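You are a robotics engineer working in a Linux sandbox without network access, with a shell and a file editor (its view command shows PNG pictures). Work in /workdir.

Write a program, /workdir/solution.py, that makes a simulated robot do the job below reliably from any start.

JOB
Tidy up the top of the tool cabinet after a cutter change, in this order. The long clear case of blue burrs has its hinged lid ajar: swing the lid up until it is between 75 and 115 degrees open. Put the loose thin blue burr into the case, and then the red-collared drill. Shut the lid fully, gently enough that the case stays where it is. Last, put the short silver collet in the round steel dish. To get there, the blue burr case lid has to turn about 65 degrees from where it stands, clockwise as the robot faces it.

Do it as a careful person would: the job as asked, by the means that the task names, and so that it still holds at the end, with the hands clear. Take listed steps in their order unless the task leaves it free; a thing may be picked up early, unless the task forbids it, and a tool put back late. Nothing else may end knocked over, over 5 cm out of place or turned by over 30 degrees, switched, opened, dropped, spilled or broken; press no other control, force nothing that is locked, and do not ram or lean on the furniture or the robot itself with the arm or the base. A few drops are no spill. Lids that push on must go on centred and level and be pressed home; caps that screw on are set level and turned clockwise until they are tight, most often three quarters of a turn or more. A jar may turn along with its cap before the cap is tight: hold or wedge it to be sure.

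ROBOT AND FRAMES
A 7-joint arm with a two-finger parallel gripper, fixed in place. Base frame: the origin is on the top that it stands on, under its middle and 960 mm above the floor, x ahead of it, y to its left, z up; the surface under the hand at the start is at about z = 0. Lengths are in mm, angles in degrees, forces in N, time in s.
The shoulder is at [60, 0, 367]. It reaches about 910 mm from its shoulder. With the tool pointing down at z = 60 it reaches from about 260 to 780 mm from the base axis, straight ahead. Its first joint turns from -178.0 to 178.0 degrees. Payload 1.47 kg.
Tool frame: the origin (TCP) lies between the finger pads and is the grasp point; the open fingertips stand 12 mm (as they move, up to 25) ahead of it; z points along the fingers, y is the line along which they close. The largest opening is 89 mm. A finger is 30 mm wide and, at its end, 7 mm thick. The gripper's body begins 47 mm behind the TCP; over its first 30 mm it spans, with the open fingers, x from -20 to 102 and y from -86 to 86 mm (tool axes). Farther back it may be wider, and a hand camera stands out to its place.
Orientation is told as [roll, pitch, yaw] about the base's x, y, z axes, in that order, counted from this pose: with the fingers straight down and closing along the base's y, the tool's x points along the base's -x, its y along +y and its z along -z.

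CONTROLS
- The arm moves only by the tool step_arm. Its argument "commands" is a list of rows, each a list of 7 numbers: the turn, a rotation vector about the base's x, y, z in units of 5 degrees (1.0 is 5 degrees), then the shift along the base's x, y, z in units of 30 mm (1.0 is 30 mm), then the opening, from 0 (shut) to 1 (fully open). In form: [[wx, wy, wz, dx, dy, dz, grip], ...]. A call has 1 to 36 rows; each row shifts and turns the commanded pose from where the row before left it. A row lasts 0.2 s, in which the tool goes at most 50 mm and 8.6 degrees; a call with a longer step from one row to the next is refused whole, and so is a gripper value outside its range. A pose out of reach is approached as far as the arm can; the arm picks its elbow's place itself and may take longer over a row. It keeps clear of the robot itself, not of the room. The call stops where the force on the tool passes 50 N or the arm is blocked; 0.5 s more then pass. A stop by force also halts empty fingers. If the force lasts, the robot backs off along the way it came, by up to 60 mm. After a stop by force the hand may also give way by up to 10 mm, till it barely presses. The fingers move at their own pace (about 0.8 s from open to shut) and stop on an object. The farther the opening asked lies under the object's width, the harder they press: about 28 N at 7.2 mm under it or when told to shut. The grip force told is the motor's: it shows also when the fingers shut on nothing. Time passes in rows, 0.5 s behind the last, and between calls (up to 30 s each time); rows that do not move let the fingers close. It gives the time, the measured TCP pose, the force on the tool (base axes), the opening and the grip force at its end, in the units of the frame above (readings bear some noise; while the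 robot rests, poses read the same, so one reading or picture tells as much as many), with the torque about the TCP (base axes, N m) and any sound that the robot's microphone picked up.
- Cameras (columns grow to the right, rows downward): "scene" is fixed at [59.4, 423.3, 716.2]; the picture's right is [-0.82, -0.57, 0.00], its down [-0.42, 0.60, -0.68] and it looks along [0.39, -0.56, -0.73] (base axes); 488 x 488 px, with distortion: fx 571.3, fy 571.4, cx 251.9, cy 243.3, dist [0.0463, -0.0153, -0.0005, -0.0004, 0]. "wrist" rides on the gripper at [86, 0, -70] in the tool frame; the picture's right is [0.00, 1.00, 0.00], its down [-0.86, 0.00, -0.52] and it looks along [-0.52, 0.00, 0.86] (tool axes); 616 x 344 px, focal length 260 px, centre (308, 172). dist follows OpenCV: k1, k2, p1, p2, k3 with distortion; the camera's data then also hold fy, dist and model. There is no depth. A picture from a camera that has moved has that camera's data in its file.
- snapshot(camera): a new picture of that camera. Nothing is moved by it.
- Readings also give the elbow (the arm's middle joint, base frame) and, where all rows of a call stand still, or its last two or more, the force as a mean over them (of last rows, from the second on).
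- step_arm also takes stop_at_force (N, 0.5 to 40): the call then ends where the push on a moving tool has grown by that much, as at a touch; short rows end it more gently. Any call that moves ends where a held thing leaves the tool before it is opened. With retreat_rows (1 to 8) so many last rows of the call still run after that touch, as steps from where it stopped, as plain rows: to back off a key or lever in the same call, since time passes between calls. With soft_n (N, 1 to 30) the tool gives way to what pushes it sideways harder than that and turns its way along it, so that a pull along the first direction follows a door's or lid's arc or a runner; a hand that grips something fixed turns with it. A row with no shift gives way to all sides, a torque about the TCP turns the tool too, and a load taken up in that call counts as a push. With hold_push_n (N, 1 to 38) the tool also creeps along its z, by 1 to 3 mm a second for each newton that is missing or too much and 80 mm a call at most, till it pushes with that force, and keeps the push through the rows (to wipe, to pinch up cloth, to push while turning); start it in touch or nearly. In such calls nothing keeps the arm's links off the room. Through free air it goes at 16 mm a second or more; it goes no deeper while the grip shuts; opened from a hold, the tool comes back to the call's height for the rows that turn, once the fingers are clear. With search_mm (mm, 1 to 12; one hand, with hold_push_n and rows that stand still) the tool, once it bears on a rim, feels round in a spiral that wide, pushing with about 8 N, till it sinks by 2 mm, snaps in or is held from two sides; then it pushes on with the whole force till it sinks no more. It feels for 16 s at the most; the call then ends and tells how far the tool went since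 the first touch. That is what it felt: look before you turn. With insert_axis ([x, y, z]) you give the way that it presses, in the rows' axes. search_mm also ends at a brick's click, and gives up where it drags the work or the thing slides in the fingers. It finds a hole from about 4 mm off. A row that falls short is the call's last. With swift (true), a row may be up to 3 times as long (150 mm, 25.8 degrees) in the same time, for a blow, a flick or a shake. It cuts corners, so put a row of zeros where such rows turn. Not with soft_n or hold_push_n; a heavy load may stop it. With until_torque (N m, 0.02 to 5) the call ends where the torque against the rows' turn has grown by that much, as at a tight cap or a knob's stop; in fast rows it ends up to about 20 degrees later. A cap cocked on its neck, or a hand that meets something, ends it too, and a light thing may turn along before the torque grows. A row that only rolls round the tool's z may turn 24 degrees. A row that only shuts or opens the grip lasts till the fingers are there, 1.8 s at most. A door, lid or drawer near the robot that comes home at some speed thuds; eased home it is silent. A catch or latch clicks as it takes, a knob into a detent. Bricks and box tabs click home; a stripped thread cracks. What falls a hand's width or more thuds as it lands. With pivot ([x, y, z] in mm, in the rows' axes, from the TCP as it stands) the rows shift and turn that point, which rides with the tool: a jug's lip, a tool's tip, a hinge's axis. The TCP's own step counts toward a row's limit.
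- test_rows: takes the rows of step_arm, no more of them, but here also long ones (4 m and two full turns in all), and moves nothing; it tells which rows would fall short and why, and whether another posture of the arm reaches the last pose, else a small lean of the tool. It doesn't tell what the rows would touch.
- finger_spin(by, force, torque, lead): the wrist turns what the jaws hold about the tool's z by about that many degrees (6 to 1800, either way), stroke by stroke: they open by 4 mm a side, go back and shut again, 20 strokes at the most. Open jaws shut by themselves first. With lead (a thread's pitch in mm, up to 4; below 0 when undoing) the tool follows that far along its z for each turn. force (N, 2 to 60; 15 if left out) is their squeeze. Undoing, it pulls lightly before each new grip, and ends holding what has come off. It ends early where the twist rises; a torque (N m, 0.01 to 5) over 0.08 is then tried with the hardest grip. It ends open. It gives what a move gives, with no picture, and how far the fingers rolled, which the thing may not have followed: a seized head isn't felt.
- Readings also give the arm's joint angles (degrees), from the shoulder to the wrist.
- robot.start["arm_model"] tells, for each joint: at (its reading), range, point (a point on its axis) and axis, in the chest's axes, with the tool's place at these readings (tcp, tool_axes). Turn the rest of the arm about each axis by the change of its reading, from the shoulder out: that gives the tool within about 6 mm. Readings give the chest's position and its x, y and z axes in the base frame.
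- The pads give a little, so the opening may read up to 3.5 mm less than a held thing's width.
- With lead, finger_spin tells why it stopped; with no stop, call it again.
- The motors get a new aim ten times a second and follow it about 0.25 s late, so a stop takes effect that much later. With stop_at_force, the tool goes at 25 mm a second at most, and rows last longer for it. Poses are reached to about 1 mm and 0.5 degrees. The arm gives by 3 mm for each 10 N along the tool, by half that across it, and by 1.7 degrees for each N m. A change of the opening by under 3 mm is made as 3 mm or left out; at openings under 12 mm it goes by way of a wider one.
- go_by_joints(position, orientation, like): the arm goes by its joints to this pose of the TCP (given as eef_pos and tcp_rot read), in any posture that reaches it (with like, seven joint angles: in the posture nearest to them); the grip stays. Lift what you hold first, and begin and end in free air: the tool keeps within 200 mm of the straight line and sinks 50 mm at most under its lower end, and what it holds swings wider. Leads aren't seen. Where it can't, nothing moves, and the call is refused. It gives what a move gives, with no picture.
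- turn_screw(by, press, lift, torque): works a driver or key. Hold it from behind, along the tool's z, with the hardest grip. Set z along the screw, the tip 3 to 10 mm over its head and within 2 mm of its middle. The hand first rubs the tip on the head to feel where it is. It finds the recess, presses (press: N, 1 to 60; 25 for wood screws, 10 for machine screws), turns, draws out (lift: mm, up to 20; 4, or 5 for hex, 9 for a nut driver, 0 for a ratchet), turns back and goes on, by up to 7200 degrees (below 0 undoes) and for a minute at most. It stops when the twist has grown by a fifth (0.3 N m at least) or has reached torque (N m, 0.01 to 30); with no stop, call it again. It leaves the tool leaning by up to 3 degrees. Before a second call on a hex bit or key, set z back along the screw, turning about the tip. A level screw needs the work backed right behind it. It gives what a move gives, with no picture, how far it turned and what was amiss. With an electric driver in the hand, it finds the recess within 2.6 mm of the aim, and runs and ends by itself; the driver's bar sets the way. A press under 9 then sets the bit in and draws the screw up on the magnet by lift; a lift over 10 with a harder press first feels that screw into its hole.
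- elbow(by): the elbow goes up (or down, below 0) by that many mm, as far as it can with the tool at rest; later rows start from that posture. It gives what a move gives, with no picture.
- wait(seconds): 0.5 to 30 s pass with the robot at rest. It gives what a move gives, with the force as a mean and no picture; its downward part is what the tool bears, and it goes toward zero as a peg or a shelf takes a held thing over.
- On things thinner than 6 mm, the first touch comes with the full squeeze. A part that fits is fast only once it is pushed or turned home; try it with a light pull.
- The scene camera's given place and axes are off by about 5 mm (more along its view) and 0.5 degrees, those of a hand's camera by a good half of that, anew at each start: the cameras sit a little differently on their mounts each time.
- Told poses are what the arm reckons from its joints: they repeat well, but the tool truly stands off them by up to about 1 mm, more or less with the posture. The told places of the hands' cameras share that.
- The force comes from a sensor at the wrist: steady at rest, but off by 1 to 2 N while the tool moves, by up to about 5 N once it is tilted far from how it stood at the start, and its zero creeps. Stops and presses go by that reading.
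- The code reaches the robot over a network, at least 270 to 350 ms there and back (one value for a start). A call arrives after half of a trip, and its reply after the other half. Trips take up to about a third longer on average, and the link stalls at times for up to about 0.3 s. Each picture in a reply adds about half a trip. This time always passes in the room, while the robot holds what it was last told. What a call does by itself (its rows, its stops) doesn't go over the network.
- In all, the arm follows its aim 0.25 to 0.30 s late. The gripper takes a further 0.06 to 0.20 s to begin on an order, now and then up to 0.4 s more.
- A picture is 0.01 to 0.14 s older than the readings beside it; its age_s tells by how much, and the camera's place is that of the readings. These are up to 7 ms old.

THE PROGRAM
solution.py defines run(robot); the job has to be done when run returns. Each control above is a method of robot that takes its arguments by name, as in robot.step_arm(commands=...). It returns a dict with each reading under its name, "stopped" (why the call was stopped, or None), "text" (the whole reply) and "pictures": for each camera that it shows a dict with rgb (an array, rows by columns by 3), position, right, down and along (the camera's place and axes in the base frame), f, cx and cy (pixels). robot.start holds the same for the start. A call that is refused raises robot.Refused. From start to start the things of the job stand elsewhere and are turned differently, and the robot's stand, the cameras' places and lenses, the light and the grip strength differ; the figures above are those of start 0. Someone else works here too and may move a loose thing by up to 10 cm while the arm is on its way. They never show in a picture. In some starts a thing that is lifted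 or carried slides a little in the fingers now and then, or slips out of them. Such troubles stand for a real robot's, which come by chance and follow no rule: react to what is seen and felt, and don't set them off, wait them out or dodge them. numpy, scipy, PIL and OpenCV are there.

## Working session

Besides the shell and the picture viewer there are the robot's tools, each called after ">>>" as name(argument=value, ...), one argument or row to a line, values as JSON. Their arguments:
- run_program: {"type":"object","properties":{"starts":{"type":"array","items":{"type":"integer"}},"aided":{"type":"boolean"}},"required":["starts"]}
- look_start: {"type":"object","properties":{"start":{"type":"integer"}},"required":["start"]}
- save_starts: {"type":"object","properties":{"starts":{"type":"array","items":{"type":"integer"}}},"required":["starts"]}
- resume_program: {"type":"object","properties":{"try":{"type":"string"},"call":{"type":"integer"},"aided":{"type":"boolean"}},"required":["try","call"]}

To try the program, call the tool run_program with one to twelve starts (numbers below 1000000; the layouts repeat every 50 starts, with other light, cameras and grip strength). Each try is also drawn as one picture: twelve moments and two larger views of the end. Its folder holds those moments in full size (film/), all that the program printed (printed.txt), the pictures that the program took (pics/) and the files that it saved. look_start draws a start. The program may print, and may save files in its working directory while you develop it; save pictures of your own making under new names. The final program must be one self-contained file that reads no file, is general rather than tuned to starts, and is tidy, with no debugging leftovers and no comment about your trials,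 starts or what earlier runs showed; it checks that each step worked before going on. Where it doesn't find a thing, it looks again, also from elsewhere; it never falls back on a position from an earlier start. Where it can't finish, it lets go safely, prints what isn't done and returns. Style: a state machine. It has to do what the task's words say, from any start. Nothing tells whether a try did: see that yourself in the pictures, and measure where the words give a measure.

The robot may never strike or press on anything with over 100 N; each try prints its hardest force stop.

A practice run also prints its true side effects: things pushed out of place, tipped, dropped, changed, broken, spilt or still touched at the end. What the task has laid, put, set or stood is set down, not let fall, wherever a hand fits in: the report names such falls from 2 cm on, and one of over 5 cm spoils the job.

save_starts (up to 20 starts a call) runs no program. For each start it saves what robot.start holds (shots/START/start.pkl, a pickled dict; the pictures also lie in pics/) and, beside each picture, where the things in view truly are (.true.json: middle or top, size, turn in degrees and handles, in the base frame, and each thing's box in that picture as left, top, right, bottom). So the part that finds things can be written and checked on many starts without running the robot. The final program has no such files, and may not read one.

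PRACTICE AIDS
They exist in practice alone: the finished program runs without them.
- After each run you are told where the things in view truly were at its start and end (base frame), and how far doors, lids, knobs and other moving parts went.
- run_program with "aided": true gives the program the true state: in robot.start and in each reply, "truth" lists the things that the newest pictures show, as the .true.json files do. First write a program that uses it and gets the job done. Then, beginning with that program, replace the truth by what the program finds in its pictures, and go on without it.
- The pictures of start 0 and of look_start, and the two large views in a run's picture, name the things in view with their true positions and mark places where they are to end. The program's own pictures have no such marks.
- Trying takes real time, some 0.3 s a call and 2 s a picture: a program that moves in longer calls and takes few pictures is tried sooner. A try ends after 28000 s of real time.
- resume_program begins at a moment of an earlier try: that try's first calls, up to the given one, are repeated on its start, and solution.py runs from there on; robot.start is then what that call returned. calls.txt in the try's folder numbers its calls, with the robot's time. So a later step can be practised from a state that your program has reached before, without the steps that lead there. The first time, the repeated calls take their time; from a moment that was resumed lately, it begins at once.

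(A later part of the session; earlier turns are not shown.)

>>> run_program(
  starts=[40,41,42,43,44,45,46,47,48,49],
)

```text
start 40: the program ran to its end; ended at 221 s after 123 calls; force stops 0; side effects: none; picture: runs/039_start40/film.png
truly, at the start (base frame, mm): blue burr case lid middle [347.0, 71.0, 28.0], turned to 29.9 degrees (shut 0.0, open 175.0); 2.1 mm blue burr middle [380.0, 220.0, 1.0], turned 180.0 degrees; blue burr case middle [353.0, 73.0, 7.0], turned -77.0 degrees; red-collared drill middle [300.0, 220.0, 3.0], turned 180.0 degrees; spare collet middle [300.0, -11.0, 5.0], turned 180.0 degrees; screw dish middle [457.0, -47.0, 11.0], turned -161.0 degrees; spare nut middle [472.0, -65.0, 4.0], turned -141.0 degrees; spare nut middle [479.0, -50.0, 4.0], turned -161.0 degrees; spare nut middle [475.0, -36.0, 4.0], turned -121.0 degrees; 1.8 mm blue burr middle [353.0, 54.0, 7.0], turned -77.0 degrees; 1.7 mm blue burr middle [352.0, 61.0, 7.0], turned -77.0 degrees; 1.6 mm blue burr middle [350.0, 68.0, 7.0], turned -77.0 degrees; 1.5 mm blue burr middle [348.0, 76.0, 7.0], turned -77.0 degrees; 1.4 mm blue burr middle [347.0, 83.0, 7.0], turned -77.0 degrees; 1.2 mm blue burr middle [345.0, 90.0, 7.0], turned -77.0 degrees; collared gold burr middle [343.0, 97.0, 7.0], turned -77.0 degrees
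truly, at the end (base frame, mm): blue burr case lid middle [351.0, 73.0, 15.0], turned to -0.0 degrees (shut 0.0, open 175.0); 2.1 mm blue burr middle [361.0, 51.0, 9.0], turned -80.0 degrees; blue burr case middle [351.0, 73.0, 7.0], turned -78.0 degrees; red-collared drill middle [360.0, 41.0, 8.0], turned -102.0 degrees; spare collet middle [456.0, -47.0, 6.0], turned -171.0 degrees; screw dish middle [457.0, -47.0, 11.0], turned -161.0 degrees; spare nut middle [475.0, -36.0, 4.0], turned -121.0 degrees; spare nut middle [479.0, -50.0, 4.0], turned -161.0 degrees; spare nut middle [472.0, -65.0, 4.0], turned -141.0 degrees; 1.8 mm blue burr middle [351.0, 54.0, 7.0], turned -78.0 degrees; 1.7 mm blue burr middle [349.0, 61.0, 7.0], turned -78.0 degrees; 1.6 mm blue burr middle [348.0, 69.0, 7.0], turned -78.0 degrees; 1.5 mm blue burr middle [346.0, 76.0, 7.0], turned -78.0 degrees; 1.4 mm blue burr middle [345.0, 83.0, 7.0], turned -78.0 degrees; 1.2 mm blue burr middle [343.0, 90.0, 7.0], turned -78.0 degrees; collared gold burr middle [342.0, 97.0, 7.0], turned -78.0 degrees
truly, parts that move: blue burr case lid turns from 0 (shut) to 175 (open) degrees: 29.9 at the start, -0 to 100.5 on the way, -0 at the end; top tool cabinet drawer slides from 0 (shut) to 375 (open) mm: 0 at the start, 0 to 0 on the way, 0 at the end
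lay_in_dish: stopped in row 5: the held thing left the tool; the commanded pose is now the measured one
Done.

start 41: the program ran to its end; ended at 187 s after 99 calls; force stops 0; side effects: none; picture: runs/039_start41/film.png
truly, at the start (base frame, mm): blue burr case lid middle [404.0, 39.0, 28.0], turned to 29.9 degrees (shut 0.0, open 175.0); 2.1 mm blue burr middle [430.0, 220.0, 1.0], turned 180.0 degrees; blue burr case middle [405.0, 46.0, 7.0], turned -12.0 degrees; red-collared drill middle [350.0, 220.0, 3.0], turned 180.0 degrees; spare collet middle [350.0, -11.0, 5.0], turned 180.0 degrees; screw dish middle [461.0, -75.0, 11.0], turned -36.0 degrees; spare nut middle [441.0, -67.0, 4.0], turned 4.0 degrees; spare nut middle [451.0, -55.0, 4.0], turned -36.0 degrees; spare nut middle [467.0, -53.0, 4.0], turned -16.0 degrees; 1.8 mm blue burr middle [422.0, 38.0, 7.0], turned -12.0 degrees; 1.7 mm blue burr middle [415.0, 40.0, 7.0], turned -12.0 degrees; 1.6 mm blue burr middle [408.0, 41.0, 7.0], turned -12.0 degrees; 1.5 mm blue burr middle [401.0, 43.0, 7.0], turned -12.0 degrees; 1.4 mm blue burr middle [393.0, 44.0, 7.0], turned -12.0 degrees; 1.2 mm blue burr middle [386.0, 46.0, 7.0], turned -12.0 degrees; collared gold burr middle [379.0, 47.0, 7.0], turned -12.0 degrees
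truly, at the end (base frame, mm): blue burr case lid middle [405.0, 44.0, 15.0], turned to -0.0 degrees (shut 0.0, open 175.0); 2.1 mm blue burr middle [431.0, 41.0, 7.0], turned -12.0 degrees; blue burr case middle [405.0, 43.0, 7.0], turned -11.0 degrees; red-collared drill middle [439.0, 39.0, 8.0], turned -38.0 degrees; spare collet middle [464.0, -74.0, 6.0], turned 173.0 degrees; screw dish middle [461.0, -75.0, 11.0], turned -36.0 degrees; spare nut middle [441.0, -67.0, 4.0], turned 4.0 degrees; spare nut middle [451.0, -55.0, 4.0], turned -36.0 degrees; spare nut middle [467.0, -53.0, 4.0], turned -16.0 degrees; 1.8 mm blue burr middle [422.0, 36.0, 7.0], turned -11.0 degrees; 1.7 mm blue burr middle [415.0, 37.0, 7.0], turned -11.0 degrees; 1.6 mm blue burr middle [408.0, 39.0, 7.0], turned -11.0 degrees; 1.5 mm blue burr middle [401.0, 40.0, 7.0], turned -11.0 degrees; 1.4 mm blue burr middle [393.0, 42.0, 7.0], turned -11.0 degrees; 1.2 mm blue burr middle [386.0, 43.0, 7.0], turned -11.0 degrees; collared gold burr middle [379.0, 44.0, 7.0], turned -11.0 degrees
truly, parts that move: blue burr case lid turns from 0 (shut) to 175 (open) degrees: 29.9 at the start, -0 to 101.1 on the way, -0 at the end; top tool cabinet drawer slides from 0 (shut) to 375 (open) mm: 0 at the start, 0 to 0 on the way, 0 at the end
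Done.

start 42: the program ran to its end; ended at 187 s after 100 calls; force stops 0; side effects: none; picture: runs/039_start42/film.png
truly, at the start (base frame, mm): blue burr case lid middle [403.0, 150.0, 28.0], turned to 29.9 degrees (shut 0.0, open 175.0); 2.1 mm blue burr middle [430.0, 270.0, 1.0], turned 180.0 degrees; blue burr case middle [410.0, 150.0, 7.0], turned -90.0 degrees; red-collared drill middle [350.0, 270.0, 3.0], turned 180.0 degrees; spare collet middle [350.0, 39.0, 5.0], turned 180.0 degrees; screw dish middle [513.0, 157.0, 11.0], turned 158.0 degrees; 1.0 mm blue burr middle [406.0, 183.0, 7.0], turned -90.0 degrees; collared gold burr middle [406.0, 176.0, 7.0], turned -90.0 degrees; 1.2 mm blue burr middle [406.0, 168.0, 7.0], turned -90.0 degrees; 1.4 mm blue burr middle [406.0, 161.0, 7.0], turned -90.0 degrees; 1.5 mm blue burr middle [406.0, 153.0, 7.0], turned -90.0 degrees; 1.6 mm blue burr middle [406.0, 146.0, 7.0], turned -90.0 degrees; 1.7 mm blue burr middle [406.0, 139.0, 7.0], turned -90.0 degrees; 1.8 mm blue burr middle [406.0, 131.0, 7.0], turned -90.0 degrees; top tool cabinet drawer middle [230.0, 219.0, -88.0], slid to 0.0 (shut 0.0, open 375.0); spare nut middle [512.0, 133.0, 4.0], turned 178.0 degrees
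truly, at the end (base frame, mm): blue burr case lid middle [410.0, 149.0, 15.0], turned to -0.0 degrees (shut 0.0, open 175.0); 2.1 mm blue burr middle [414.0, 127.0, 9.0], turned -92.0 degrees; blue burr case middle [409.0, 149.0, 7.0], turned -90.0 degrees; red-collared drill middle [412.0, 117.0, 8.0], turned 103.0 degrees; spare collet middle [518.0, 158.0, 6.0], turned -164.0 degrees; screw dish middle [513.0, 157.0, 11.0], turned 158.0 degrees; spare nut middle [534.0, 154.0, 4.0], turned -162.0 degrees; spare nut middle [528.0, 140.0, 4.0], turned 158.0 degrees; spare nut middle [512.0, 133.0, 4.0], turned 178.0 degrees; 1.4 mm blue burr middle [405.0, 160.0, 7.0], turned -90.0 degrees; 1.5 mm blue burr middle [405.0, 153.0, 7.0], turned -90.0 degrees; 1.2 mm blue burr middle [405.0, 168.0, 7.0], turned -90.0 degrees; 1.6 mm blue burr middle [405.0, 146.0, 7.0], turned -90.0 degrees; collared gold burr middle [405.0, 175.0, 7.0], turned -90.0 degrees; 1.7 mm blue burr middle [405.0, 138.0, 7.0], turned -90.0 degrees; 1.0 mm blue burr middle [405.0, 183.0, 7.0], turned -90.0 degrees
truly, parts that move: blue burr case lid turns from 0 (shut) to 175 (open) degrees: 29.9 at the start, -0 to 103.1 on the way, -0 at the end; top tool cabinet drawer slides from 0 (shut) to 375 (open) mm: 0 at the start, 0 to 0 on the way, 0 at the end
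Done.

start 43: the program ran to its end; ended at 309 s after 191 calls; force stops 0; side effects: none; picture: runs/039_start43/film.png
truly, at the start (base frame, mm): blue burr case lid middle [414.0, 118.0, 28.0], turned to 29.9 degrees (shut 0.0, open 175.0); 2.1 mm blue burr middle [430.0, 270.0, 1.0], turned 180.0 degrees; blue burr case middle [420.0, 116.0, 7.0], turned -109.0 degrees; red-collared drill middle [350.0, 270.0, 3.0], turned 180.0 degrees; spare collet middle [350.0, 39.0, 5.0], turned 180.0 degrees; screw dish middle [418.0, -60.0, 11.0], turned -75.0 degrees; spare nut middle [437.0, -47.0, 4.0], turned -55.0 degrees; spare nut middle [422.0, -38.0, 4.0], turned -75.0 degrees; spare nut middle [408.0, -41.0, 4.0], turned -35.0 degrees; 1.8 mm blue burr middle [410.0, 100.0, 7.0], turned -109.0 degrees; 1.7 mm blue burr middle [413.0, 107.0, 7.0], turned -109.0 degrees; 1.6 mm blue burr middle [415.0, 114.0, 7.0], turned -109.0 degrees; 1.5 mm blue burr middle [417.0, 121.0, 7.0], turned -109.0 degrees; 1.4 mm blue burr middle [420.0, 128.0, 7.0], turned -109.0 degrees; 1.2 mm blue burr middle [422.0, 134.0, 7.0], turned -109.0 degrees; collared gold burr middle [425.0, 141.0, 7.0], turned -109.0 degrees
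truly, at the end (base frame, mm): blue burr case lid middle [418.0, 116.0, 15.0], turned to -0.0 degrees (shut 0.0, open 175.0); 2.1 mm blue burr middle [412.0, 90.0, 7.0], turned 68.0 degrees; blue burr case middle [417.0, 116.0, 7.0], turned -109.0 degrees; red-collared drill middle [405.0, 85.0, 9.0], turned -105.0 degrees; spare collet middle [420.0, -59.0, 6.0], turned 171.0 degrees; screw dish middle [418.0, -60.0, 11.0], turned -75.0 degrees; spare nut middle [422.0, -38.0, 4.0], turned -75.0 degrees; spare nut middle [408.0, -41.0, 4.0], turned -35.0 degrees; spare nut middle [437.0, -47.0, 4.0], turned -55.0 degrees; 1.8 mm blue burr middle [408.0, 100.0, 7.0], turned -109.0 degrees; 1.7 mm blue burr middle [410.0, 107.0, 7.0], turned -109.0 degrees; 1.6 mm blue burr middle [412.0, 114.0, 7.0], turned -109.0 degrees; 1.5 mm blue burr middle [415.0, 121.0, 7.0], turned -109.0 degrees; 1.4 mm blue burr middle [417.0, 128.0, 7.0], turned -109.0 degrees; 1.2 mm blue burr middle [420.0, 135.0, 7.0], turned -109.0 degrees; collared gold burr middle [422.0, 142.0, 7.0], turned -109.0 degrees
truly, parts that move: blue burr case lid turns from 0 (shut) to 175 (open) degrees: 29.9 at the start, -0 to 100.8 on the way, -0 at the end; top tool cabinet drawer slides from 0 (shut) to 375 (open) mm: 0 at the start, 0 to 0 on the way, 0 at the end
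make_room: stopped in row 1: the held thing left the tool; the commanded pose is now the measured one
Done.

start 44: the program ran to its end; ended at 211 s after 116 calls; force stops 0; side effects: none; picture: runs/039_start44/film.png
truly, at the start (base frame, mm): blue burr case lid middle [346.0, 243.0, 28.0], turned to 29.9 degrees (shut 0.0, open 175.0); 2.1 mm blue burr middle [255.0, 354.0, 1.0], turned -135.0 degrees; blue burr case middle [342.0, 238.0, 7.0], turned 135.0 degrees; red-collared drill middle [198.0, 297.0, 3.0], turned -135.0 degrees; spare collet middle [361.0, 134.0, 5.0], turned -135.0 degrees; screw dish middle [409.0, 302.0, 11.0], turned -44.0 degrees; 1.0 mm blue burr middle [368.0, 218.0, 7.0], turned 135.0 degrees; collared gold burr middle [363.0, 223.0, 7.0], turned 135.0 degrees; 1.2 mm blue burr middle [357.0, 228.0, 7.0], turned 135.0 degrees; 1.4 mm blue burr middle [352.0, 233.0, 7.0], turned 135.0 degrees; 1.5 mm blue burr middle [347.0, 239.0, 7.0], turned 135.0 degrees; 1.6 mm blue burr middle [342.0, 244.0, 7.0], turned 135.0 degrees; 1.7 mm blue burr middle [337.0, 249.0, 7.0], turned 135.0 degrees; 1.8 mm blue burr middle [331.0, 254.0, 7.0], turned 135.0 degrees
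truly, at the end (base frame, mm): blue burr case lid middle [340.0, 236.0, 15.0], turned to 0.0 degrees (shut 0.0, open 175.0); 2.1 mm blue burr middle [324.0, 256.0, 7.0], turned 133.0 degrees; blue burr case middle [340.0, 236.0, 7.0], turned 134.0 degrees; red-collared drill middle [315.0, 255.0, 8.0], turned 128.0 degrees; spare collet middle [406.0, 299.0, 6.0], turned -119.0 degrees; screw dish middle [409.0, 302.0, 11.0], turned -44.0 degrees; spare nut middle [391.0, 313.0, 4.0], turned -4.0 degrees; spare nut middle [402.0, 323.0, 4.0], turned -44.0 degrees; spare nut middle [419.0, 323.0, 4.0], turned -24.0 degrees; 1.6 mm blue burr middle [341.0, 242.0, 7.0], turned 134.0 degrees; 1.5 mm blue burr middle [346.0, 237.0, 7.0], turned 134.0 degrees; 1.4 mm blue burr middle [351.0, 232.0, 7.0], turned 134.0 degrees; 1.7 mm blue burr middle [336.0, 247.0, 7.0], turned 134.0 degrees; 1.2 mm blue burr middle [356.0, 226.0, 7.0], turned 134.0 degrees; 1.8 mm blue burr middle [331.0, 253.0, 7.0], turned 134.0 degrees; collared gold burr middle [362.0, 221.0, 7.0], turned 134.0 degrees
truly, parts that move: blue burr case lid turns from 0 (shut) to 175 (open) degrees: 29.9 at the start, -0 to 100.7 on the way, 0 at the end; top tool cabinet drawer slides from 0 (shut) to 375 (open) mm: 0 at the start, 0 to 0 on the way, 0 at the end
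Done.

start 45: the program ran to its end; ended at 226 s after 133 calls; force stops 0; side effects: none; picture: runs/039_start45/film.png
truly, at the start (base frame, mm): blue burr case lid middle [407.0, 154.0, 28.0], turned to 29.9 degrees (shut 0.0, open 175.0); 2.1 mm blue burr middle [430.0, 220.0, 1.0], turned 180.0 degrees; blue burr case middle [413.0, 152.0, 7.0], turned -105.0 degrees; red-collared drill middle [350.0, 220.0, 3.0], turned -180.0 degrees; spare collet middle [350.0, -11.0, 5.0], turned -180.0 degrees; screw dish middle [329.0, -100.0, 11.0], turned -41.0 degrees; 1.0 mm blue burr middle [418.0, 185.0, 7.0], turned -105.0 degrees; collared gold burr middle [416.0, 178.0, 7.0], turned -105.0 degrees; 1.2 mm blue burr middle [414.0, 171.0, 7.0], turned -105.0 degrees; 1.4 mm blue burr middle [412.0, 164.0, 7.0], turned -105.0 degrees; 1.5 mm blue burr middle [410.0, 157.0, 7.0], turned -105.0 degrees; 1.6 mm blue burr middle [408.0, 149.0, 7.0], turned -105.0 degrees; 1.7 mm blue burr middle [406.0, 142.0, 7.0], turned -105.0 degrees; 1.8 mm blue burr middle [404.0, 135.0, 7.0], turned -105.0 degrees; top tool cabinet drawer middle [230.0, 169.0, -88.0], slid to 0.0 (shut 0.0, open 375.0)
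truly, at the end (base frame, mm): blue burr case lid middle [410.0, 152.0, 15.0], turned to -0.0 degrees (shut 0.0, open 175.0); 2.1 mm blue burr middle [403.0, 127.0, 7.0], turned -107.0 degrees; blue burr case middle [410.0, 152.0, 7.0], turned -105.0 degrees; red-collared drill middle [405.0, 117.0, 9.0], turned -127.0 degrees; spare collet middle [325.0, -101.0, 6.0], turned 168.0 degrees; screw dish middle [329.0, -100.0, 11.0], turned -41.0 degrees; spare nut middle [310.0, -90.0, 4.0], turned -1.0 degrees; spare nut middle [320.0, -79.0, 4.0], turned -41.0 degrees; spare nut middle [337.0, -78.0, 4.0], turned -21.0 degrees; 1.8 mm blue burr middle [401.0, 136.0, 7.0], turned -105.0 degrees; 1.7 mm blue burr middle [403.0, 143.0, 7.0], turned -105.0 degrees; 1.6 mm blue burr middle [405.0, 150.0, 7.0], turned -105.0 degrees; 1.5 mm blue burr middle [407.0, 157.0, 7.0], turned -105.0 degrees; 1.4 mm blue burr middle [409.0, 164.0, 7.0], turned -105.0 degrees; 1.2 mm blue burr middle [411.0, 171.0, 7.0], turned -105.0 degrees; collared gold burr middle [412.0, 178.0, 7.0], turned -105.0 degrees
truly, parts that move: blue burr case lid turns from 0 (shut) to 175 (open) degrees: 29.9 at the start, -0 to 103.5 on the way, -0 at the end; top tool cabinet drawer slides from 0 (shut) to 375 (open) mm: 0 at the start, 0 to 0 on the way, 0 at the end
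make_room: stopped in row 2: the held thing left the tool; the commanded pose is now the measured one
Done.

start 46: the program ran to its end; ended at 180 s after 99 calls; force stops 0; side effects: none; picture: runs/039_start46/film.png
truly, at the start (base frame, mm): blue burr case lid middle [401.0, 129.0, 28.0], turned to 29.9 degrees (shut 0.0, open 175.0); 2.1 mm blue burr middle [430.0, 270.0, 1.0], turned 180.0 degrees; blue burr case middle [407.0, 126.0, 7.0], turned -115.0 degrees; red-collared drill middle [350.0, 270.0, 3.0], turned 180.0 degrees; spare collet middle [350.0, 39.0, 5.0], turned 180.0 degrees; screw dish middle [519.0, 27.0, 11.0], turned -178.0 degrees; 1.0 mm blue burr middle [417.0, 158.0, 7.0], turned -115.0 degrees; collared gold burr middle [414.0, 151.0, 7.0], turned -115.0 degrees; 1.2 mm blue burr middle [411.0, 144.0, 7.0], turned -115.0 degrees; 1.4 mm blue burr middle [408.0, 137.0, 7.0], turned -115.0 degrees; 1.5 mm blue burr middle [405.0, 131.0, 7.0], turned -115.0 degrees; 1.6 mm blue burr middle [402.0, 124.0, 7.0], turned -115.0 degrees; 1.7 mm blue burr middle [399.0, 117.0, 7.0], turned -115.0 degrees; 1.8 mm blue burr middle [396.0, 111.0, 7.0], turned -115.0 degrees; spare nut middle [540.0, 32.0, 4.0], turned -138.0 degrees; spare nut middle [539.0, 17.0, 4.0], turned -178.0 degrees
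truly, at the end (base frame, mm): blue burr case lid middle [405.0, 126.0, 15.0], turned to -0.0 degrees (shut 0.0, open 175.0); 2.1 mm blue burr middle [396.0, 102.0, 7.0], turned -114.0 degrees; blue burr case middle [404.0, 127.0, 7.0], turned -115.0 degrees; red-collared drill middle [392.0, 95.0, 8.0], turned -142.0 degrees; spare collet middle [520.0, 27.0, 6.0], turned 179.0 degrees; screw dish middle [519.0, 27.0, 11.0], turned -178.0 degrees; spare nut middle [540.0, 32.0, 4.0], turned -138.0 degrees; spare nut middle [539.0, 17.0, 4.0], turned -178.0 degrees; spare nut middle [528.0, 5.0, 4.0], turned -158.0 degrees; 1.8 mm blue burr middle [393.0, 112.0, 7.0], turned -115.0 degrees; 1.7 mm blue burr middle [396.0, 118.0, 7.0], turned -115.0 degrees; 1.6 mm blue burr middle [399.0, 125.0, 7.0], turned -115.0 degrees; 1.5 mm blue burr middle [402.0, 132.0, 7.0], turned -115.0 degrees; 1.4 mm blue burr middle [405.0, 138.0, 7.0], turned -115.0 degrees; 1.2 mm blue burr middle [409.0, 145.0, 7.0], turned -115.0 degrees; collared gold burr middle [412.0, 152.0, 7.0], turned -115.0 degrees
truly, parts that move: blue burr case lid turns from 0 (shut) to 175 (open) degrees: 29.9 at the start, -0 to 101.4 on the way, -0 at the end; top tool cabinet drawer slides from 0 (shut) to 375 (open) mm: 0 at the start, 0 to 0 on the way, 0 at the end
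Done.

start 47: the program ran to its end; ended at 210 s after 119 calls; force stops 0; side effects: none; picture: runs/039_start47/film.png
truly, at the start (base frame, mm): blue burr case lid middle [406.0, 178.0, 28.0], turned to 29.9 degrees (shut 0.0, open 175.0); 2.1 mm blue burr middle [430.0, 270.0, 1.0], turned 180.0 degrees; blue burr case middle [412.0, 176.0, 7.0], turned -111.0 degrees; red-collared drill middle [350.0, 270.0, 3.0], turned 180.0 degrees; spare collet middle [350.0, 39.0, 5.0], turned 180.0 degrees; screw dish middle [485.0, -52.0, 11.0], turned -39.0 degrees; spare nut middle [465.0, -43.0, 4.0], turned 1.0 degrees; spare nut middle [476.0, -32.0, 4.0], turned -39.0 degrees; spare nut middle [492.0, -30.0, 4.0], turned -19.0 degrees; 1.8 mm blue burr middle [402.0, 160.0, 7.0], turned -111.0 degrees; 1.7 mm blue burr middle [404.0, 167.0, 7.0], turned -111.0 degrees; 1.6 mm blue burr middle [407.0, 174.0, 7.0], turned -111.0 degrees; 1.5 mm blue burr middle [410.0, 181.0, 7.0], turned -111.0 degrees; 1.4 mm blue burr middle [412.0, 188.0, 7.0], turned -111.0 degrees; 1.2 mm blue burr middle [415.0, 194.0, 7.0], turned -111.0 degrees; collared gold burr middle [418.0, 201.0, 7.0], turned -111.0 degrees
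truly, at the end (base frame, mm): blue burr case lid middle [410.0, 178.0, 15.0], turned to -0.0 degrees (shut 0.0, open 175.0); 2.1 mm blue burr middle [401.0, 153.0, 7.0], turned -111.0 degrees; blue burr case middle [409.0, 178.0, 7.0], turned -111.0 degrees; red-collared drill middle [399.0, 146.0, 8.0], turned 90.0 degrees; spare collet middle [480.0, -54.0, 6.0], turned 166.0 degrees; screw dish middle [485.0, -52.0, 11.0], turned -39.0 degrees; spare nut middle [465.0, -43.0, 4.0], turned 1.0 degrees; spare nut middle [476.0, -32.0, 4.0], turned -39.0 degrees; spare nut middle [492.0, -30.0, 4.0], turned -19.0 degrees; 1.8 mm blue burr middle [399.0, 162.0, 7.0], turned -111.0 degrees; 1.7 mm blue burr middle [402.0, 169.0, 7.0], turned -111.0 degrees; 1.6 mm blue burr middle [404.0, 176.0, 7.0], turned -111.0 degrees; 1.5 mm blue burr middle [407.0, 183.0, 7.0], turned -111.0 degrees; 1.4 mm blue burr middle [410.0, 190.0, 7.0], turned -111.0 degrees; 1.2 mm blue burr middle [412.0, 196.0, 7.0], turned -111.0 degrees; collared gold burr middle [415.0, 203.0, 7.0], turned -111.0 degrees
truly, parts that move: blue burr case lid turns from 0 (shut) to 175 (open) degrees: 29.9 at the start, -0 to 101 on the way, -0 at the end; top tool cabinet drawer slides from 0 (shut) to 375 (open) mm: 0 at the start, 0 to 0 on the way, 0 at the end
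lay_in_case: stopped in row 16: the held thing left the tool; the commanded pose is now the measured one
Done.

start 48: the program ran to its end; ended at 184 s after 99 calls; force stops 0; side effects: none; picture: runs/039_start48/film.png
truly, at the start (base frame, mm): blue burr case lid middle [361.0, -200.0, 28.0], turned to 29.9 degrees (shut 0.0, open 175.0); 2.1 mm blue burr middle [495.0, -113.0, 1.0], turned 135.0 degrees; blue burr case middle [368.0, -201.0, 7.0], turned -96.0 degrees; red-collared drill middle [438.0, -57.0, 3.0], turned 135.0 degrees; spare collet middle [275.0, -220.0, 5.0], turned 135.0 degrees; screw dish middle [156.0, -163.0, 11.0], turned -9.0 degrees; 1.0 mm blue burr middle [367.0, -168.0, 7.0], turned -96.0 degrees; collared gold burr middle [366.0, -175.0, 7.0], turned -96.0 degrees; 1.2 mm blue burr middle [366.0, -182.0, 7.0], turned -96.0 degrees; 1.4 mm blue burr middle [365.0, -189.0, 7.0], turned -96.0 degrees; 1.5 mm blue burr middle [364.0, -197.0, 7.0], turned -96.0 degrees; 1.6 mm blue burr middle [363.0, -204.0, 7.0], turned -96.0 degrees; 1.7 mm blue burr middle [363.0, -211.0, 7.0], turned -96.0 degrees; 1.8 mm blue burr middle [362.0, -219.0, 7.0], turned -96.0 degrees; top tool cabinet drawer middle [317.0, -8.0, -88.0], slid to 0.0 (shut 0.0, open 375.0); spare nut middle [152.0, -140.0, 4.0], turned 11.0 degrees
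truly, at the end (base frame, mm): blue burr case lid middle [366.0, -202.0, 15.0], turned to -0.0 degrees (shut 0.0, open 175.0); 2.1 mm blue burr middle [368.0, -226.0, 9.0], turned -96.0 degrees; blue burr case middle [366.0, -201.0, 7.0], turned -96.0 degrees; red-collared drill middle [362.0, -234.0, 9.0], turned -96.0 degrees; spare collet middle [161.0, -163.0, 6.0], turned -149.0 degrees; screw dish middle [156.0, -163.0, 11.0], turned -9.0 degrees; spare nut middle [135.0, -165.0, 4.0], turned 31.0 degrees; spare nut middle [138.0, -150.0, 4.0], turned -9.0 degrees; spare nut middle [152.0, -140.0, 4.0], turned 11.0 degrees; 1.8 mm blue burr middle [360.0, -219.0, 7.0], turned -96.0 degrees; 1.7 mm blue burr middle [361.0, -212.0, 7.0], turned -96.0 degrees; 1.6 mm blue burr middle [361.0, -205.0, 7.0], turned -96.0 degrees; 1.5 mm blue burr middle [362.0, -197.0, 7.0], turned -96.0 degrees; 1.4 mm blue burr middle [363.0, -190.0, 7.0], turned -96.0 degrees; 1.2 mm blue burr middle [364.0, -183.0, 7.0], turned -96.0 degrees; collared gold burr middle [364.0, -175.0, 7.0], turned -96.0 degrees
truly, parts that move: blue burr case lid turns from 0 (shut) to 175 (open) degrees: 29.9 at the start, -0 to 102.4 on the way, -0 at the end; top tool cabinet drawer slides from 0 (shut) to 375 (open) mm: 0 at the start, 0 to 0 on the way, 0 at the end
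Done.

start 49: the program ran to its end; ended at 240 s after 142 calls; force stops 0; side effects: none; picture: runs/039_start49/film.png
truly, at the start (base frame, mm): blue burr case lid middle [413.0, 112.0, 28.0], turned to 29.9 degrees (shut 0.0, open 175.0); 2.1 mm blue burr middle [430.0, 270.0, 1.0], turned 180.0 degrees; blue burr case middle [412.0, 119.0, 7.0], turned 6.0 degrees; red-collared drill middle [350.0, 270.0, 3.0], turned -180.0 degrees; spare collet middle [350.0, 39.0, 5.0], turned -180.0 degrees; screw dish middle [261.0, 59.0, 11.0], turned 57.0 degrees; 1.8 mm blue burr middle [431.0, 117.0, 7.0], turned 6.0 degrees; 1.7 mm blue burr middle [423.0, 116.0, 7.0], turned 6.0 degrees; 1.6 mm blue burr middle [416.0, 115.0, 7.0], turned 6.0 degrees; 1.5 mm blue burr middle [409.0, 115.0, 7.0], turned 6.0 degrees; 1.4 mm blue burr middle [401.0, 114.0, 7.0], turned 6.0 degrees; 1.2 mm blue burr middle [394.0, 113.0, 7.0], turned 6.0 degrees; collared gold burr middle [387.0, 112.0, 7.0], turned 6.0 degrees; 1.0 mm blue burr middle [380.0, 112.0, 7.0], turned 6.0 degrees; spare nut middle [254.0, 39.0, 4.0], turned 97.0 degrees; spare nut middle [238.0, 64.0, 4.0], turned 77.0 degrees
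truly, at the end (base frame, mm): blue burr case lid middle [412.0, 115.0, 15.0], turned to -0.0 degrees (shut 0.0, open 175.0); 2.1 mm blue burr middle [438.0, 118.0, 7.0], turned 7.0 degrees; blue burr case middle [412.0, 114.0, 7.0], turned 5.0 degrees; red-collared drill middle [448.0, 119.0, 10.0], turned -10.0 degrees; spare collet middle [261.0, 59.0, 6.0], turned -74.0 degrees; screw dish middle [261.0, 59.0, 11.0], turned 57.0 degrees; spare nut middle [254.0, 39.0, 4.0], turned 97.0 degrees; spare nut middle [242.0, 48.0, 4.0], turned 57.0 degrees; spare nut middle [238.0, 64.0, 4.0], turned 77.0 degrees; 1.0 mm blue burr middle [380.0, 107.0, 7.0], turned 5.0 degrees; collared gold burr middle [387.0, 108.0, 7.0], turned 5.0 degrees; 1.2 mm blue burr middle [395.0, 109.0, 7.0], turned 5.0 degrees; 1.4 mm blue burr middle [402.0, 109.0, 7.0], turned 5.0 degrees; 1.5 mm blue burr middle [409.0, 110.0, 7.0], turned 6.0 degrees; 1.6 mm blue burr middle [417.0, 111.0, 7.0], turned 6.0 degrees; 1.7 mm blue burr middle [424.0, 111.0, 7.0], turned 6.0 degrees
truly, parts that move: blue burr case lid turns from 0 (shut) to 175 (open) degrees: 29.9 at the start, -0 to 103 on the way, -0 at the end; top tool cabinet drawer slides from 0 (shut) to 375 (open) mm: 0 at the start, 0 to 0 on the way, 0 at the end
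lay_in_case: stopped in row 20: the held thing left the tool; the commanded pose is now the measured one
lay_in_case: stopped in row 9: the held thing left the tool; the commanded pose is now the measured one
Done.
```

```bash
cd /workdir; python3 - <<'E'
import numpy as np
# start: case start, case end (x,y,yaw), burr, drill, collet, dish
D={40:((353,73),(351,73,-78),(361,51,9),(360,41,8),(456,-47,6),(457,-47)),
41:((405,46),(405,43,-11),(431,41,7),(439,39,8),(464,-74,6),(461,-75)),
42:((410,150),(409,149,-90),(414,127,9),(412,117,8),(518,158,6),(513,157)),
43:((420,116),(417,116,-109),(412,90,7),(405,85,9),(420,-59,6),(418,-60)),
44:((342,238),(340,236,134),(324,256,7),(315,255,8),(406,299,6),(409,302)),
45:((413,152),(410,152,-105),(403,127,7),(405,117,9),(325,-101,6),(329,-100)),
46:((407,126),(404,127,-115),(396,102,7),(392,95,8),(520,27,6),(519,27)),
47:((412,176),(409,178,-111),(401,153,7),(399,146,8),(480,-54,6),(485,-52)),
48:((368,-201),(366,-201,-96),(368,-226,9),(362,-234,9),(161,-163,6),(156,-163)),
49:((412,119),(412,114,5),(438,118,7),(448,119,10),(261,59,6),(261,59))}
for s,(c0,c,b,d,k,dish) in D.items():
    a=np.radians(c[2]); R=np.array([[np.cos(a),np.sin(a)],[-np.sin(a),np.cos(a)]])
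    f=lambda p:(R@np.subtract(p[:2],c[:2])).round().tolist()+[p[2]]
    print(s,'case moved %.1f'%np.hypot(*np.subtract(c0,c[:2])),'burr',f(b),'drill',f(d),'collet off dish centre %.1f'%np.hypot(*np.subtract(k[:2],dish)))
E
ls runs/039_start43/film runs/039_start43/pics | head -80 | tr '\n' ' '; python3 -c "
from PIL import Image; print(Image.open('/workdir/runs/039_start43/film.png').size)"
```

```text
40 case moved 2.0 burr [24.0, 5.0, 9] drill [33.0, 2.0, 8] collet off dish centre 1.0
41 case moved 3.0 burr [26.0, 3.0, 7] drill [34.0, 3.0, 8] collet off dish centre 3.2
42 case moved 1.4 burr [22.0, 5.0, 9] drill [32.0, 3.0, 8] collet off dish centre 5.1
43 case moved 3.0 burr [26.0, 4.0, 7] drill [33.0, -1.0, 9] collet off dish centre 2.2
44 case moved 2.8 burr [26.0, -2.0, 7] drill [31.0, 5.0, 8] collet off dish centre 4.2
45 case moved 3.0 burr [26.0, -0.0, 7] drill [35.0, 4.0, 9] collet off dish centre 4.1
46 case moved 3.2 burr [26.0, 3.0, 7] drill [34.0, 3.0, 8] collet off dish centre 1.0
47 case moved 3.6 burr [26.0, 1.0, 7] drill [33.0, 2.0, 8] collet off dish centre 5.4
48 case moved 2.0 burr [25.0, 5.0, 9] drill [33.0, -1.0, 9] collet off dish centre 5.0
49 case moved 5.0 burr [26.0, 2.0, 7] drill [36.0, 2.0, 10] collet off dish centre 0.0
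runs/039_start43/film: 00_0s.png 01_14s.png 02_42s.png 03_59s.png 04_78s.png 05_102s.png 06_122s.png 07_153s.png 08_184s.png 09_218s.png 10_275s.png 11_309s.png  runs/039_start43/pics: 000_scene.json 000_scene.png 000_wrist.json 000_wrist.png 001_scene.json 001_scene.png 005_wrist.json 005_wrist.png 008_wrist.json 008_wrist.png 010_wrist.json 010_wrist.png 013_wrist.json 013_wrist.png 017_wrist.json 017_wrist.png 022_wrist.json 022_wrist.png 025_wrist.json 025_wrist.png 027_wrist.json 027_wrist.png 030_wrist.json 030_wrist.png 042_wrist.json 042_wrist.png 045_wrist.json 045_wrist.png 047_wrist.json 047_wrist.png 050_wrist.json 050_wrist.png 062_wrist.json 062_wrist.png 065_wrist.json 065_wrist.png 067_wrist.json 067_wrist.png 079_wrist.json 079_wrist.png 082_wrist.json 082_wrist.png 084_wrist.json 084_wrist.png 101_wrist.json 101_wrist.png 104_wrist.json 104_wrist.png 106_wrist.json 106_wrist.png 118_wrist.json 118_wrist.png 120_wrist.json 120_wrist.png 122_wrist.json 122_wrist.png 136_wrist.json 136_wrist.png 138_wrist.json 138_wrist.png 141_wrist.json 141_wrist.png 150_wrist.json 150_wrist.png 152_wrist.json (1280, 1000)
```

View /workdir/runs/039_start43/film.png

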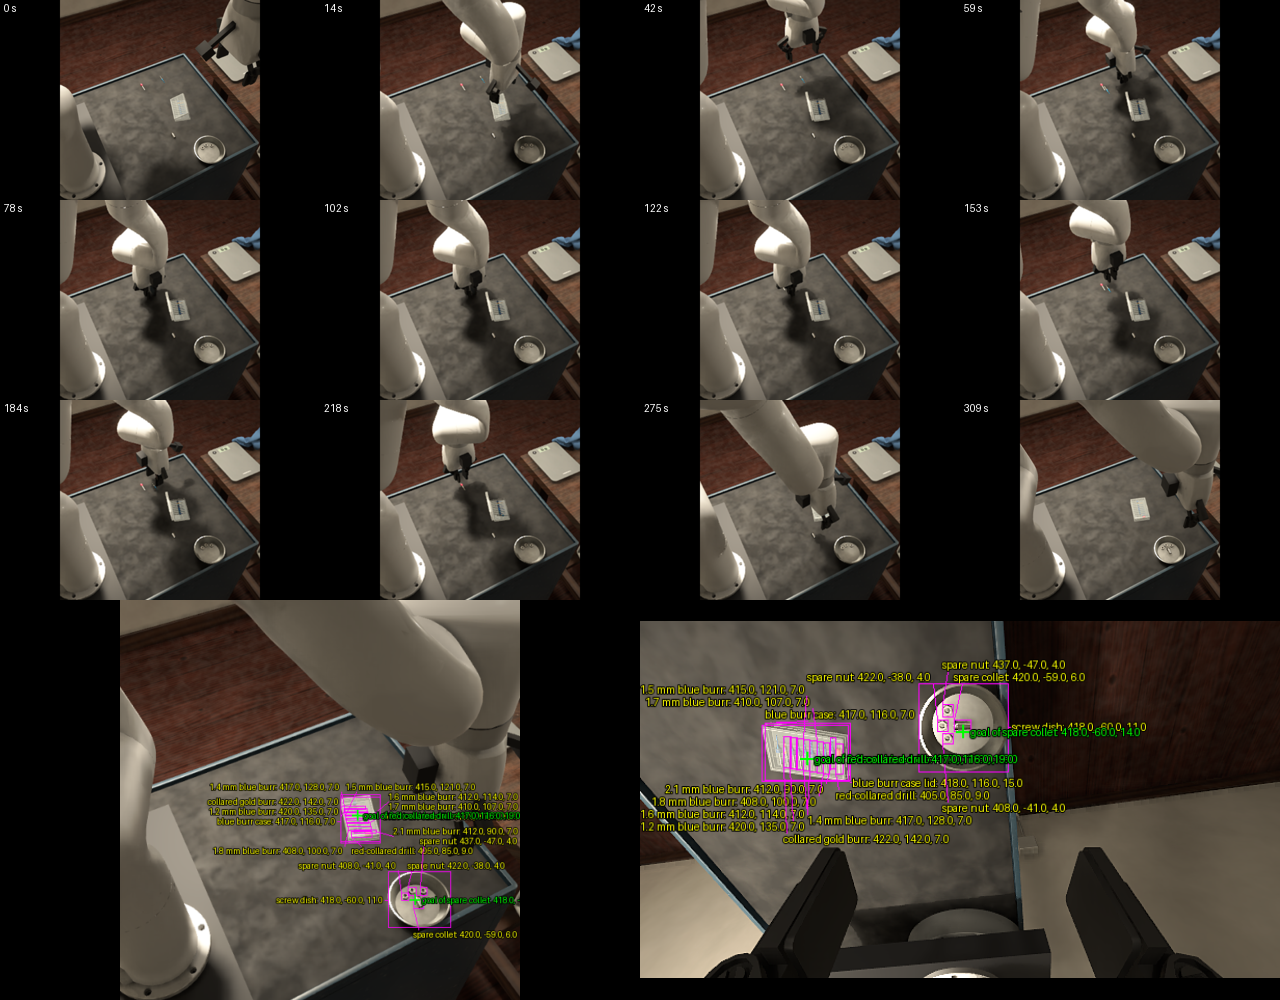

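```bash
cd /workdir; python3 - <<'E'
import glob,json,numpy as np,cv2
C={40:(351,73),41:(405,43),42:(409,149),43:(417,116),44:(340,236),45:(410,152),46:(404,127),47:(409,178),48:(366,-201),49:(412,114)}
K={40:(457,-47),41:(461,-75),42:(513,157),43:(418,-60),44:(409,302),45:(329,-100),46:(519,27),47:(485,-52),48:(156,-163),49:(261,59)}
def crops(s,p,half):
    out=[]
    for f in sorted(glob.glob(f'runs/039_start{s}/pics/*_wrist.json')):
        c=json.load(open(f)); c=c.get('camera',c) if isinstance(c.get('camera'),dict) else c
        pos=np.array(c['position'])
        if np.hypot(*(pos[:2]-p))>150 or not 190<pos[2]<210: continue
        r=(np.r_[p,8]-pos)@np.array([c['right'],c['down'],c['along']]).T
        u=np.array([c['cx'],c['cy']])+c['f']*r[:2]/r[2]
        if abs(u[0]-308)>50 or abs(u[1]-150)>70: continue
        im=cv2.imread(f[:-5]+'.png'); u=u.astype(int); u[1]=max(u[1],half)
        out.append(cv2.resize(im[u[1]-half:u[1]+half,u[0]-half:u[0]+half],(240,240),interpolation=cv2.INTER_CUBIC))
    return out
cols=[]
for s in C:
    a=crops(s,np.array(C[s]),70); b=crops(s,np.array(K[s]),70)
    col=np.vstack([a[-2],a[-1],b[-1]]); col=np.uint8(255*(col/255)**.8); cv2.putText(col,str(s),(3,18),0,.6,(0,255,255),2); cols.append(col)
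cv2.imwrite('/tmp/a.png',np.vstack([np.hstack(cols[:5]),np.hstack(cols[5:])]))
E
cat src/head.py src/hand.py src/see.py src/job.py | cmp - solution.py && cmp solution.py runs/039_start49/solution.py && echo same
```

```text
same
```

View /tmp/a.png

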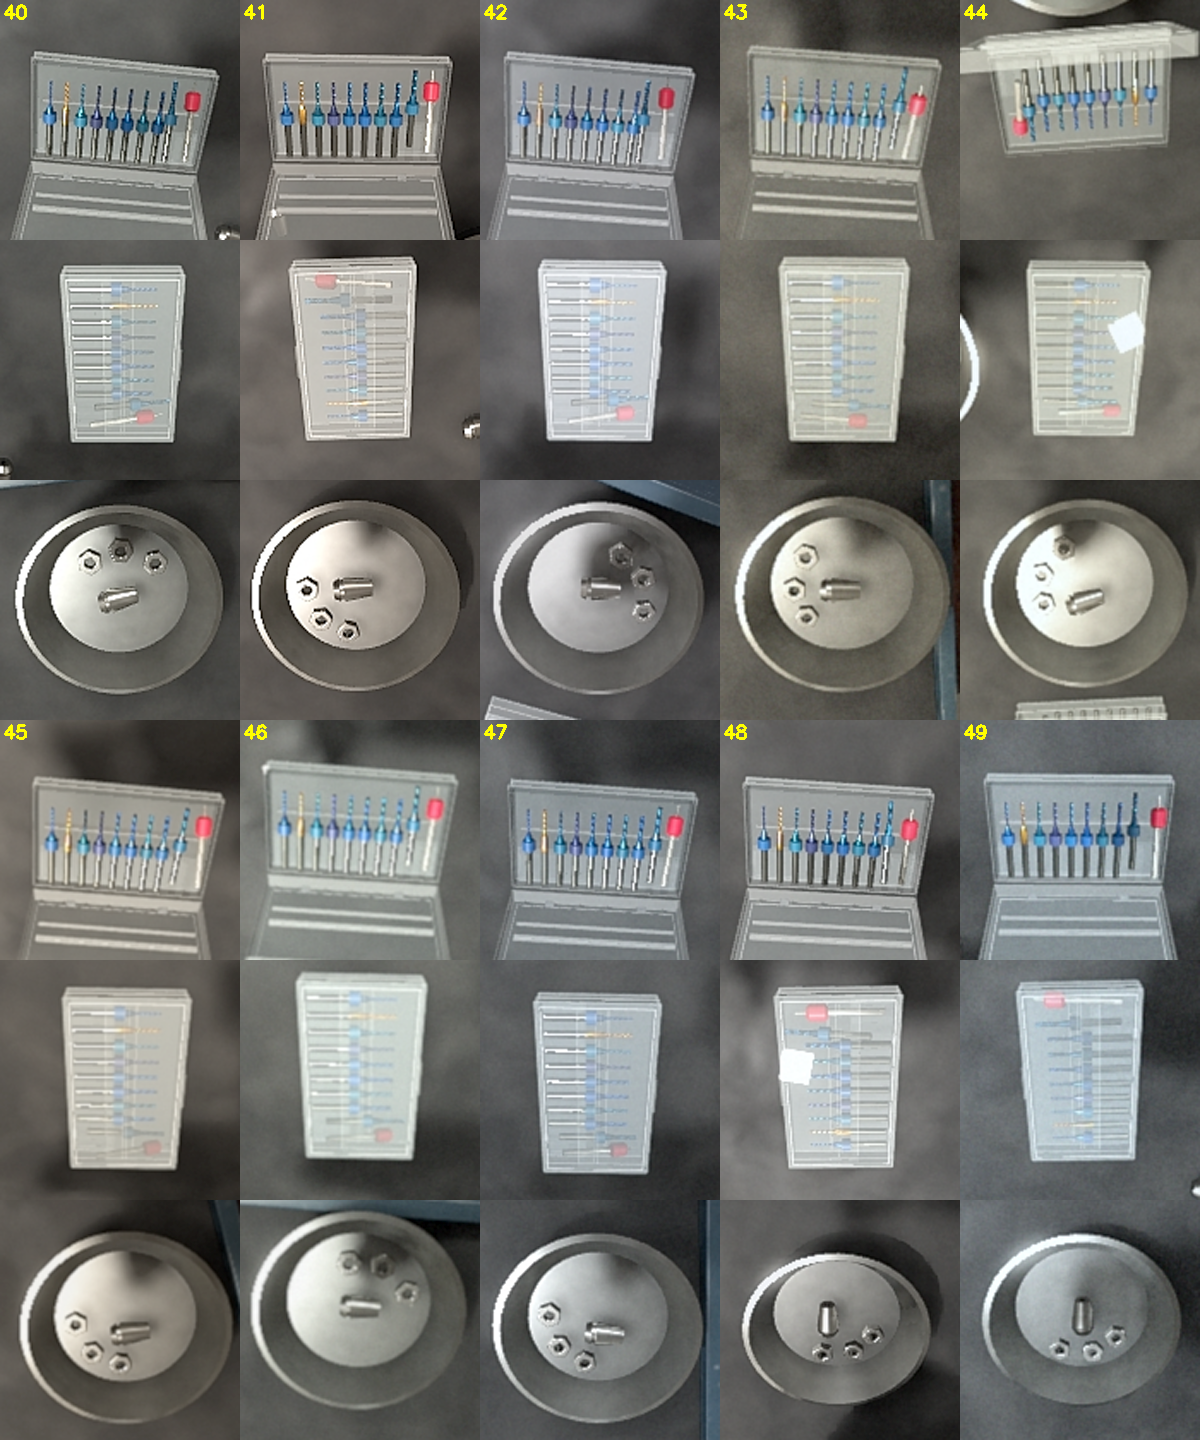

